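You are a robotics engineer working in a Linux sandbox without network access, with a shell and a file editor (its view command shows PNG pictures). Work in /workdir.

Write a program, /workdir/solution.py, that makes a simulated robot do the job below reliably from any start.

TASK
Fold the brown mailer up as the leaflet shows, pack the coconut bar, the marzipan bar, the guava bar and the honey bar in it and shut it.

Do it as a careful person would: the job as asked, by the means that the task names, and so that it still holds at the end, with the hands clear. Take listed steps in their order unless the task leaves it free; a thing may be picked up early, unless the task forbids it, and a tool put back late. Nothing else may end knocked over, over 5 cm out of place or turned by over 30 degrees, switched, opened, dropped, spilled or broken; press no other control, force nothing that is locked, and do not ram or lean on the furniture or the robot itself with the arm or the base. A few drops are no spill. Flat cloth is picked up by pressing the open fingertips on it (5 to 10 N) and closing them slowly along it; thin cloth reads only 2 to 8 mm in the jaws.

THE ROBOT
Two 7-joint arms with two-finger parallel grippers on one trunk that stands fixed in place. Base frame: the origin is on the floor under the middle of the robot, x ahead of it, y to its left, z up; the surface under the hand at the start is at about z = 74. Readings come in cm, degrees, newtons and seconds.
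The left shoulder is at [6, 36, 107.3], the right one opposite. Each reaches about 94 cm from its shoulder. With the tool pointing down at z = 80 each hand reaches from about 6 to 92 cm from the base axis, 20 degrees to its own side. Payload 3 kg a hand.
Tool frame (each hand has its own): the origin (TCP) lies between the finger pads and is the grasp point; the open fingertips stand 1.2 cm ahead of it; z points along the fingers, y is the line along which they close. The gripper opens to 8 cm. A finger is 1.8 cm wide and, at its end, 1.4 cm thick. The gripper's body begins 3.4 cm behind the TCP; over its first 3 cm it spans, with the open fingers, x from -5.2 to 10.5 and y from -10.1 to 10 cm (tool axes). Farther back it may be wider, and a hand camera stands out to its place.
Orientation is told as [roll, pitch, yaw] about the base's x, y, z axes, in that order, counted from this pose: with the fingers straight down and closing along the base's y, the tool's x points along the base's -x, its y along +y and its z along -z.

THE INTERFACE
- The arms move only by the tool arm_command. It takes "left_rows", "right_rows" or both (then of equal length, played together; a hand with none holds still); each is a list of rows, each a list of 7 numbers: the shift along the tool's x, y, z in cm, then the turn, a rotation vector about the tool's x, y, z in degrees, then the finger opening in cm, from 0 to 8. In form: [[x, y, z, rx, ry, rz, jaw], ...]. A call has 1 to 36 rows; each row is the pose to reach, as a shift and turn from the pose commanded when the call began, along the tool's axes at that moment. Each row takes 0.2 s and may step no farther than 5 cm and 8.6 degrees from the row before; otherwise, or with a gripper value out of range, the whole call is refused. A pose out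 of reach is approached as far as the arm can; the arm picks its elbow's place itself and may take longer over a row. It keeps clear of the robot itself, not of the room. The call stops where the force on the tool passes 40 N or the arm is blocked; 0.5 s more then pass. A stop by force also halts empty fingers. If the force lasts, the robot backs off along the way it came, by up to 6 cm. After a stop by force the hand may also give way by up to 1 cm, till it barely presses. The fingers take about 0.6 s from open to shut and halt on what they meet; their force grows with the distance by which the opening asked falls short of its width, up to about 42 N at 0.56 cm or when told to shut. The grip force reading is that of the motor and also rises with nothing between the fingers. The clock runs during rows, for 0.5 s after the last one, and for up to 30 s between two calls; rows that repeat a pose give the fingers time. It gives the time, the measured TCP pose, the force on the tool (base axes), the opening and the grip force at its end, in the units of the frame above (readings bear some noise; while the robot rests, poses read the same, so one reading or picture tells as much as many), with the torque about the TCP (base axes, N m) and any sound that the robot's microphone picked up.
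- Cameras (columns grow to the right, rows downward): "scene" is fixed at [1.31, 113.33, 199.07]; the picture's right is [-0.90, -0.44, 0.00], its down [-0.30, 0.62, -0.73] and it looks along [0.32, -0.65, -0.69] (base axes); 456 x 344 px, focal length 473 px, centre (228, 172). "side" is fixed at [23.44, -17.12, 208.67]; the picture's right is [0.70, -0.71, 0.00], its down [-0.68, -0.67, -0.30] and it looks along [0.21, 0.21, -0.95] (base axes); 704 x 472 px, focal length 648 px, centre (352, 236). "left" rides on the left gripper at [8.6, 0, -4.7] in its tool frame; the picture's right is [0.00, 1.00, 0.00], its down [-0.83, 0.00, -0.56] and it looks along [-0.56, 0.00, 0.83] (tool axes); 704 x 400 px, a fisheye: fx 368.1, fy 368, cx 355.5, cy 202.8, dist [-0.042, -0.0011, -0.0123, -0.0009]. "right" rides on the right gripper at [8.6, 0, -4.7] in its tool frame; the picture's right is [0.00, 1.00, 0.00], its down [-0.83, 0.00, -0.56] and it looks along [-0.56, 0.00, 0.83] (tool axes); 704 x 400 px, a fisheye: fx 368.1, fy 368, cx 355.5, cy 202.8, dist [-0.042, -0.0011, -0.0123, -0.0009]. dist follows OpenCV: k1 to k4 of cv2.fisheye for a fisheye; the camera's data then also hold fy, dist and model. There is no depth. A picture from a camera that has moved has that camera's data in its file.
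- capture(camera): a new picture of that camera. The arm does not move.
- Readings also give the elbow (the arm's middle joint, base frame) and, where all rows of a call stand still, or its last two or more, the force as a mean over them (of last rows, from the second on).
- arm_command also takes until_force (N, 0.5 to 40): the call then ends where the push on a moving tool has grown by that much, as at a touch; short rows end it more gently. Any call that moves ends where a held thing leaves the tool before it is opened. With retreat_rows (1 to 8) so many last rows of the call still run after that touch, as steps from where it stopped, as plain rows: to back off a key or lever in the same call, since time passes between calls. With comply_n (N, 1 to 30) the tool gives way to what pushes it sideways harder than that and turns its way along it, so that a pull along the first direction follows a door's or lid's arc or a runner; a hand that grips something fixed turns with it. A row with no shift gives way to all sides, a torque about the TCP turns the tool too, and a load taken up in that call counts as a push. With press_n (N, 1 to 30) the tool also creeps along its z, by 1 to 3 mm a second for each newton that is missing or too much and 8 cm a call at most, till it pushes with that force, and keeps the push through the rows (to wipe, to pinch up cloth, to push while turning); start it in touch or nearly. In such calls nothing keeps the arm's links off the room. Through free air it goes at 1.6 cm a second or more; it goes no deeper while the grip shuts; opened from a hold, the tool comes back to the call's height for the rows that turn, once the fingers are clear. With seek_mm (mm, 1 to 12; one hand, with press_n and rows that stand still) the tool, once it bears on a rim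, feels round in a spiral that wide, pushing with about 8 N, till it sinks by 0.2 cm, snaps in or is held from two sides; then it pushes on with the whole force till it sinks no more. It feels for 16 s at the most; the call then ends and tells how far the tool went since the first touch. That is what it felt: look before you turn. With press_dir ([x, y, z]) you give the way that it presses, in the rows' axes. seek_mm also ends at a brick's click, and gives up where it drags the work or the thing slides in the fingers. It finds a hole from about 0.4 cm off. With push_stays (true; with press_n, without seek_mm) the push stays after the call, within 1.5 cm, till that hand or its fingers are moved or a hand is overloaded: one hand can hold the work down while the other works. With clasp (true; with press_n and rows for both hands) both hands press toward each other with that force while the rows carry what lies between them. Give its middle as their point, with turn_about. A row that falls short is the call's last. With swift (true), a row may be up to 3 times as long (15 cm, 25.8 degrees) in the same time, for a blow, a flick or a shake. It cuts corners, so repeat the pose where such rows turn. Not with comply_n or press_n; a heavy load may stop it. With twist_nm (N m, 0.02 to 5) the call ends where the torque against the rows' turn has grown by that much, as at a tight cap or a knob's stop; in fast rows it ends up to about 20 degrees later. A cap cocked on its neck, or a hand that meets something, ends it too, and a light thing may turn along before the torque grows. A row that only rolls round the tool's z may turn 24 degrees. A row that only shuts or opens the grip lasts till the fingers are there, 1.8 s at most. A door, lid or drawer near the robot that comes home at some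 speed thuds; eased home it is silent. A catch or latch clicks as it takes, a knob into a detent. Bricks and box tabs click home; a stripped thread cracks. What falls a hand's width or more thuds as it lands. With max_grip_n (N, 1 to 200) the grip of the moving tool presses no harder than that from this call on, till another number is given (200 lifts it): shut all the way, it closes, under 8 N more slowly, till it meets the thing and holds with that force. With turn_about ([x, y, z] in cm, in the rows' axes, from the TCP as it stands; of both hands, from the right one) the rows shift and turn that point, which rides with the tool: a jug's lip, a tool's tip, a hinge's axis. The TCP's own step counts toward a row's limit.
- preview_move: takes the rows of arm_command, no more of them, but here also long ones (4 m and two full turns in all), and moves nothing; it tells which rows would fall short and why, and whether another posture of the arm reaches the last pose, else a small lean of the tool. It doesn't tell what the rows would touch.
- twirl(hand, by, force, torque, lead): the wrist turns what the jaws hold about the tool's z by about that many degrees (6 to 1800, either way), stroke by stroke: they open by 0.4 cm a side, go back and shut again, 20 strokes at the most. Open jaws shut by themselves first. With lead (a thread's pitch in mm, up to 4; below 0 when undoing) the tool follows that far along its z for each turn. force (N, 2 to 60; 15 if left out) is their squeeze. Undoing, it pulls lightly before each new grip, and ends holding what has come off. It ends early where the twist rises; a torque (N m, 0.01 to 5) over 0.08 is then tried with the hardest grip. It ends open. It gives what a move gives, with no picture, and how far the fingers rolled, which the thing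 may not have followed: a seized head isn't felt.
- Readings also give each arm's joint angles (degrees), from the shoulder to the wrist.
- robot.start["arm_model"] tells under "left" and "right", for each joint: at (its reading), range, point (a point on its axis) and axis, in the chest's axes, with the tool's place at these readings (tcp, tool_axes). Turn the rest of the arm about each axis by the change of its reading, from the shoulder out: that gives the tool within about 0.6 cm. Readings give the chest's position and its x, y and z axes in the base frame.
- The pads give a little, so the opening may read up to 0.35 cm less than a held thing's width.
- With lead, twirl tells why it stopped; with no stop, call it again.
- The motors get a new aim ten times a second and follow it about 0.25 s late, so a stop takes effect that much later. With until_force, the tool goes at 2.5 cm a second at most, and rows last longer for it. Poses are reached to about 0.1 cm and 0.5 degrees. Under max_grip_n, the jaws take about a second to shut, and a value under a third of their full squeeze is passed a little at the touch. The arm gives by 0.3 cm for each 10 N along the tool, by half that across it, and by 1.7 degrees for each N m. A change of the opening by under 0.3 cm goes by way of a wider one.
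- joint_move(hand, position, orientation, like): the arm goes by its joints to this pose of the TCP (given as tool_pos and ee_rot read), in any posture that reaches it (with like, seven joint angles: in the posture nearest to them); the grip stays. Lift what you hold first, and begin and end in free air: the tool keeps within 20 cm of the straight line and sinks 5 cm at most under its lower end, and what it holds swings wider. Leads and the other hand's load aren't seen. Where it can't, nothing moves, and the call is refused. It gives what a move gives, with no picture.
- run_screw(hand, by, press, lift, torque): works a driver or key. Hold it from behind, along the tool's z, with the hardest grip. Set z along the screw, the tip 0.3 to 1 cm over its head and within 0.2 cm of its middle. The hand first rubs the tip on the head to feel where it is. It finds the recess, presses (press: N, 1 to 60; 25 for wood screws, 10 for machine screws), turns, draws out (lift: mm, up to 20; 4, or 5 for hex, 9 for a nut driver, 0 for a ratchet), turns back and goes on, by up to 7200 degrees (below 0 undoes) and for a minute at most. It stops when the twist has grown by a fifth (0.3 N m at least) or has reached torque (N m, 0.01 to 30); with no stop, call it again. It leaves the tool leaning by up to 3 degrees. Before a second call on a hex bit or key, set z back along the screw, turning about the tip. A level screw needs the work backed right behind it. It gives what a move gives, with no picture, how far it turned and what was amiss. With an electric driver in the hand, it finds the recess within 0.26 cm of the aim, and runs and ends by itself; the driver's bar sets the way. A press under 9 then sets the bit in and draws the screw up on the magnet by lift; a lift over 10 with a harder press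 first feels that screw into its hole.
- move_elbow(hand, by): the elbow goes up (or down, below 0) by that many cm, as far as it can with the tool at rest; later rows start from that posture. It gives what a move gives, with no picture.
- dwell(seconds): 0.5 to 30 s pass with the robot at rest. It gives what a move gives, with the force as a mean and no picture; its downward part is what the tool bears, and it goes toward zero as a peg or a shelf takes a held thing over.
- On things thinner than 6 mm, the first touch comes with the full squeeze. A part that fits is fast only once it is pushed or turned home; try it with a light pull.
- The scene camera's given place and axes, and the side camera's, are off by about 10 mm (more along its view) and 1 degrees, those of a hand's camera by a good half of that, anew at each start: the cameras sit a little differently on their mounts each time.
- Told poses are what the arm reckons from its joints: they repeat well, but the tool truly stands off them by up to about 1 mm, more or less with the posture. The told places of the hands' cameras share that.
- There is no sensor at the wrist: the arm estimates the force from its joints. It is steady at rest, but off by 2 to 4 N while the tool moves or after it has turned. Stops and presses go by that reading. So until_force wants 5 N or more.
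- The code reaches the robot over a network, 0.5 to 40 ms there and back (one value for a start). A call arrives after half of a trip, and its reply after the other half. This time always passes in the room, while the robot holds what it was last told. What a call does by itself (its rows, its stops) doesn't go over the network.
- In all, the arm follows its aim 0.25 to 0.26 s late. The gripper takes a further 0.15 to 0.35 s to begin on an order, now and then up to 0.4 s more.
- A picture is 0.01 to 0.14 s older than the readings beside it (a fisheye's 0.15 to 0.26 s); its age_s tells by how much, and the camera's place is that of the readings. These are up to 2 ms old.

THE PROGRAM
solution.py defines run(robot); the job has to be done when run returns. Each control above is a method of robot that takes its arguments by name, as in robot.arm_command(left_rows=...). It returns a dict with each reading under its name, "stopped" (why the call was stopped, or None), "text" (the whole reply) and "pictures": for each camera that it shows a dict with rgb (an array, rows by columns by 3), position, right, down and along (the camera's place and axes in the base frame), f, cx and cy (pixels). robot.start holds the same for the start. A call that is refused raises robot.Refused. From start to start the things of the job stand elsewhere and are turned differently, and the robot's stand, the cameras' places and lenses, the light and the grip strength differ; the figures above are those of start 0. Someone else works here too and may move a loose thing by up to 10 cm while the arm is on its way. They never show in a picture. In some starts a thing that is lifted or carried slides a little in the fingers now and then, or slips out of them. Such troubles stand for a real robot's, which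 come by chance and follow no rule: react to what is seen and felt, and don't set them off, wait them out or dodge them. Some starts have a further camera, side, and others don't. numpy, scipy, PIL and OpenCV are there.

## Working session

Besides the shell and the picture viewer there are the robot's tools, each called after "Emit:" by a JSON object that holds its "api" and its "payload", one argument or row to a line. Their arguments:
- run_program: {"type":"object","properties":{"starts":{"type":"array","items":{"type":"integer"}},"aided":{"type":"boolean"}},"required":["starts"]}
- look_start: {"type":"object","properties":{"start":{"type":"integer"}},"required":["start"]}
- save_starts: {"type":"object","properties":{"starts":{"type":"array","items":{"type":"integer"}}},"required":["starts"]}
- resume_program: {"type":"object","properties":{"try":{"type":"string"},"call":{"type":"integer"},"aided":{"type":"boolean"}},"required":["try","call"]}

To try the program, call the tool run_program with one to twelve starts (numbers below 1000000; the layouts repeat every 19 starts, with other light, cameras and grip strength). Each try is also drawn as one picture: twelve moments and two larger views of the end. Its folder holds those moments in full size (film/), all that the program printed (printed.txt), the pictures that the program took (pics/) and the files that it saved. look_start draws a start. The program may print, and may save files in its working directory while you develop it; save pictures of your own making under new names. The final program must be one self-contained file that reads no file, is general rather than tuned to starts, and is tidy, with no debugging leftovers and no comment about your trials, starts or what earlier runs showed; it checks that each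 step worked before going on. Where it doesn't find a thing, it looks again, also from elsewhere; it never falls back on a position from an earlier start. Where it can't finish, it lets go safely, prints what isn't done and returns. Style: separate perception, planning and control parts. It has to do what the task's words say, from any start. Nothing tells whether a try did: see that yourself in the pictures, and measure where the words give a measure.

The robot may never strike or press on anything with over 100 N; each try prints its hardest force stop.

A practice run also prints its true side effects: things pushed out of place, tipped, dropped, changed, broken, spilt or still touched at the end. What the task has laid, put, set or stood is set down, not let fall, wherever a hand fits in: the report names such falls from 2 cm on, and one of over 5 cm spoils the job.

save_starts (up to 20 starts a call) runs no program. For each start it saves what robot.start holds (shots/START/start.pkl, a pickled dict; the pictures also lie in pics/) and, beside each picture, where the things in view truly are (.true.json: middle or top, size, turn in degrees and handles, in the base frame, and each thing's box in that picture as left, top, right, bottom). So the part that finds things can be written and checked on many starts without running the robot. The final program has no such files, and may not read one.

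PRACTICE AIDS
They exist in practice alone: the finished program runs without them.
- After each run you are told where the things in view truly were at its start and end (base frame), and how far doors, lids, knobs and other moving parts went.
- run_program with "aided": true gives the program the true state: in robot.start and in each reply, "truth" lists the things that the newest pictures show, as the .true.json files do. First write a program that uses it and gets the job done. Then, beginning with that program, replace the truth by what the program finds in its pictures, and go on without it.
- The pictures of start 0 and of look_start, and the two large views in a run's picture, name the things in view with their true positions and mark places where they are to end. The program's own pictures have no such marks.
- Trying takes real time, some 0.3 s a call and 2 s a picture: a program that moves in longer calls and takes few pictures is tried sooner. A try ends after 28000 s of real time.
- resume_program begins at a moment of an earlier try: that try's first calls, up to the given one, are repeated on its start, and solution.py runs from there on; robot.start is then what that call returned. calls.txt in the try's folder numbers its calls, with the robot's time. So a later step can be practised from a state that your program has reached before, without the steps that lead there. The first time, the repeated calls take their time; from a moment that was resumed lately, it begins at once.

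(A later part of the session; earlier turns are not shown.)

View /workdir/dev/in089.png

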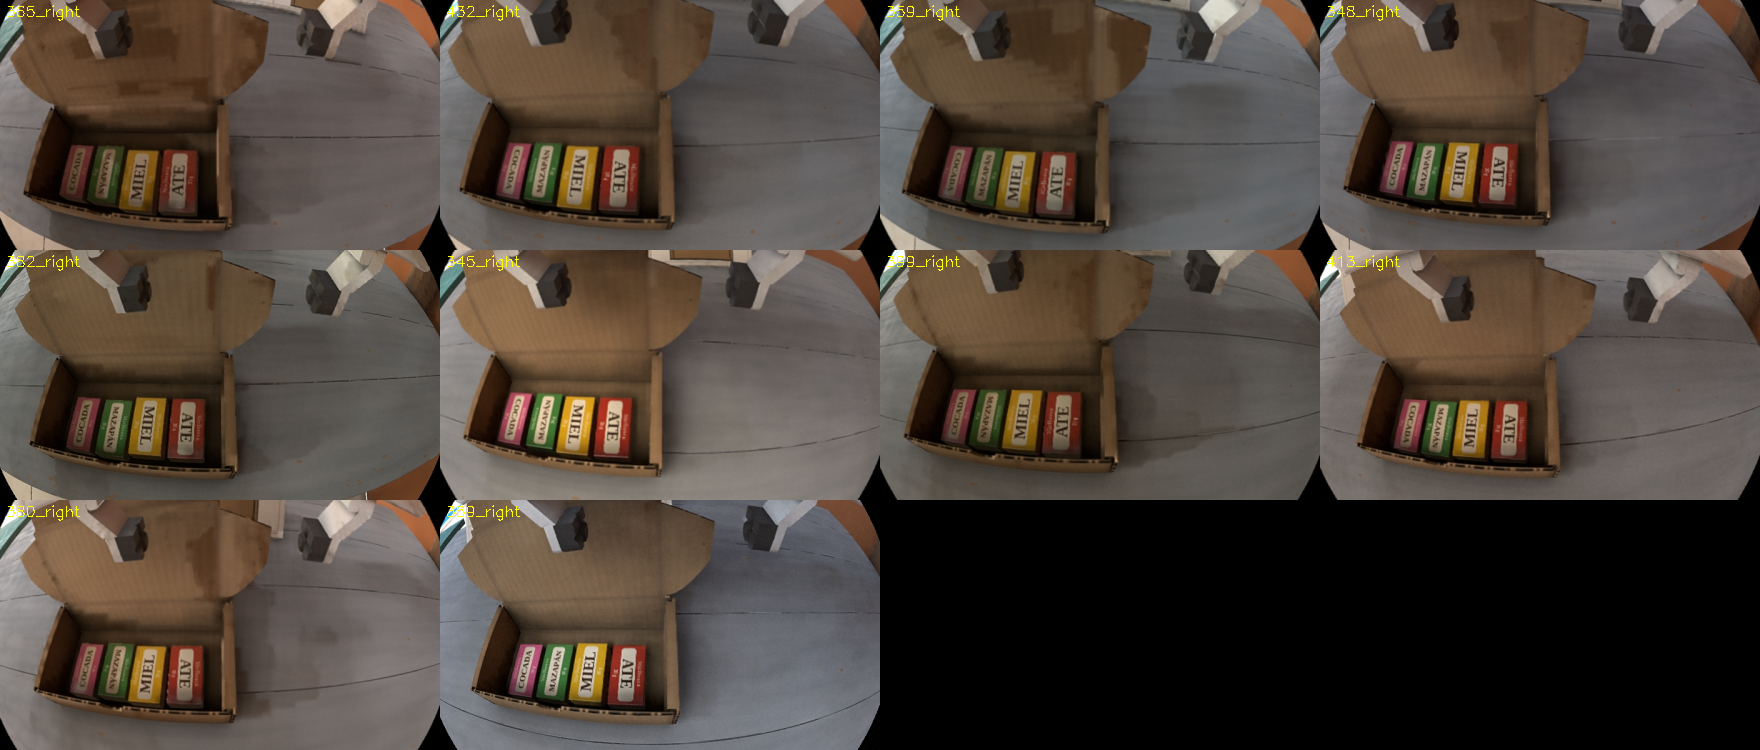

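View /workdir/dev/end089.png

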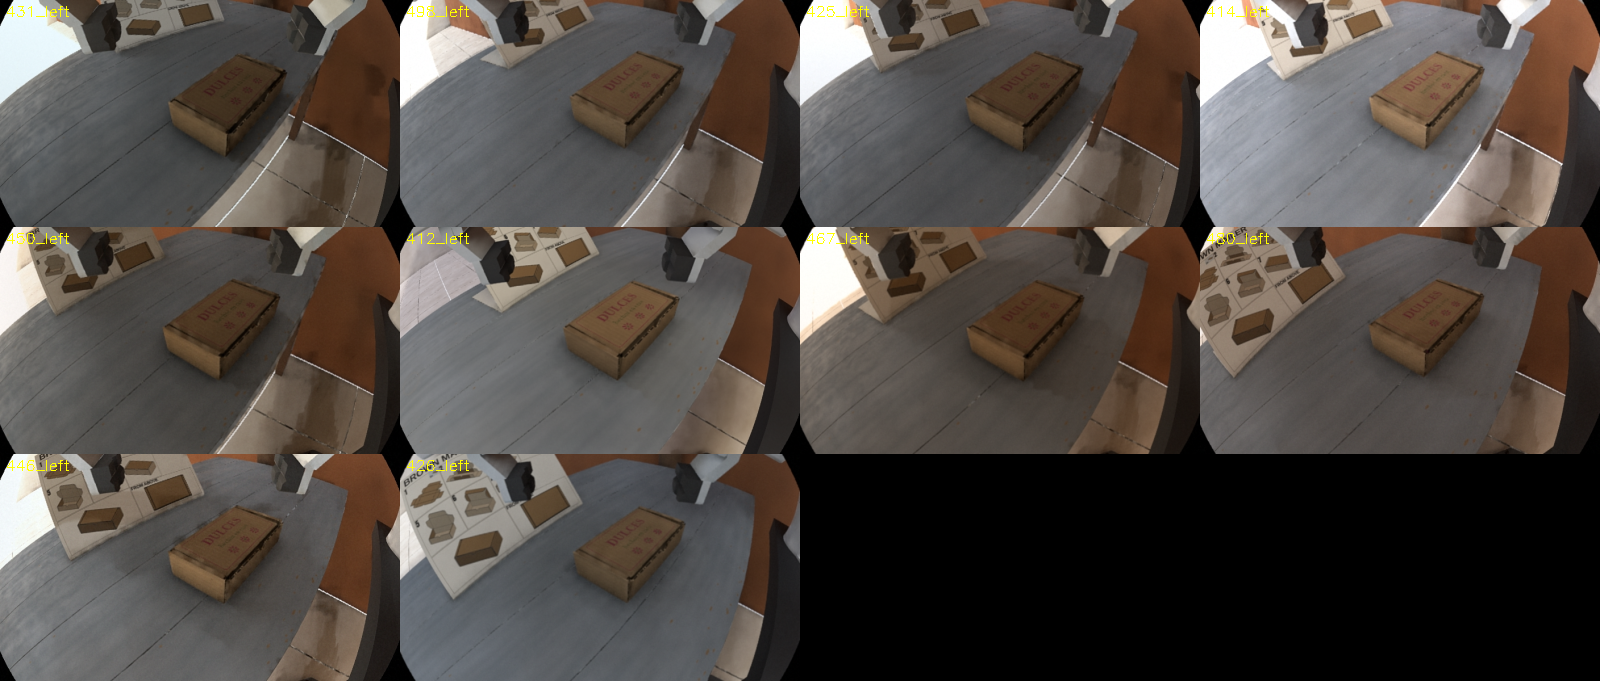

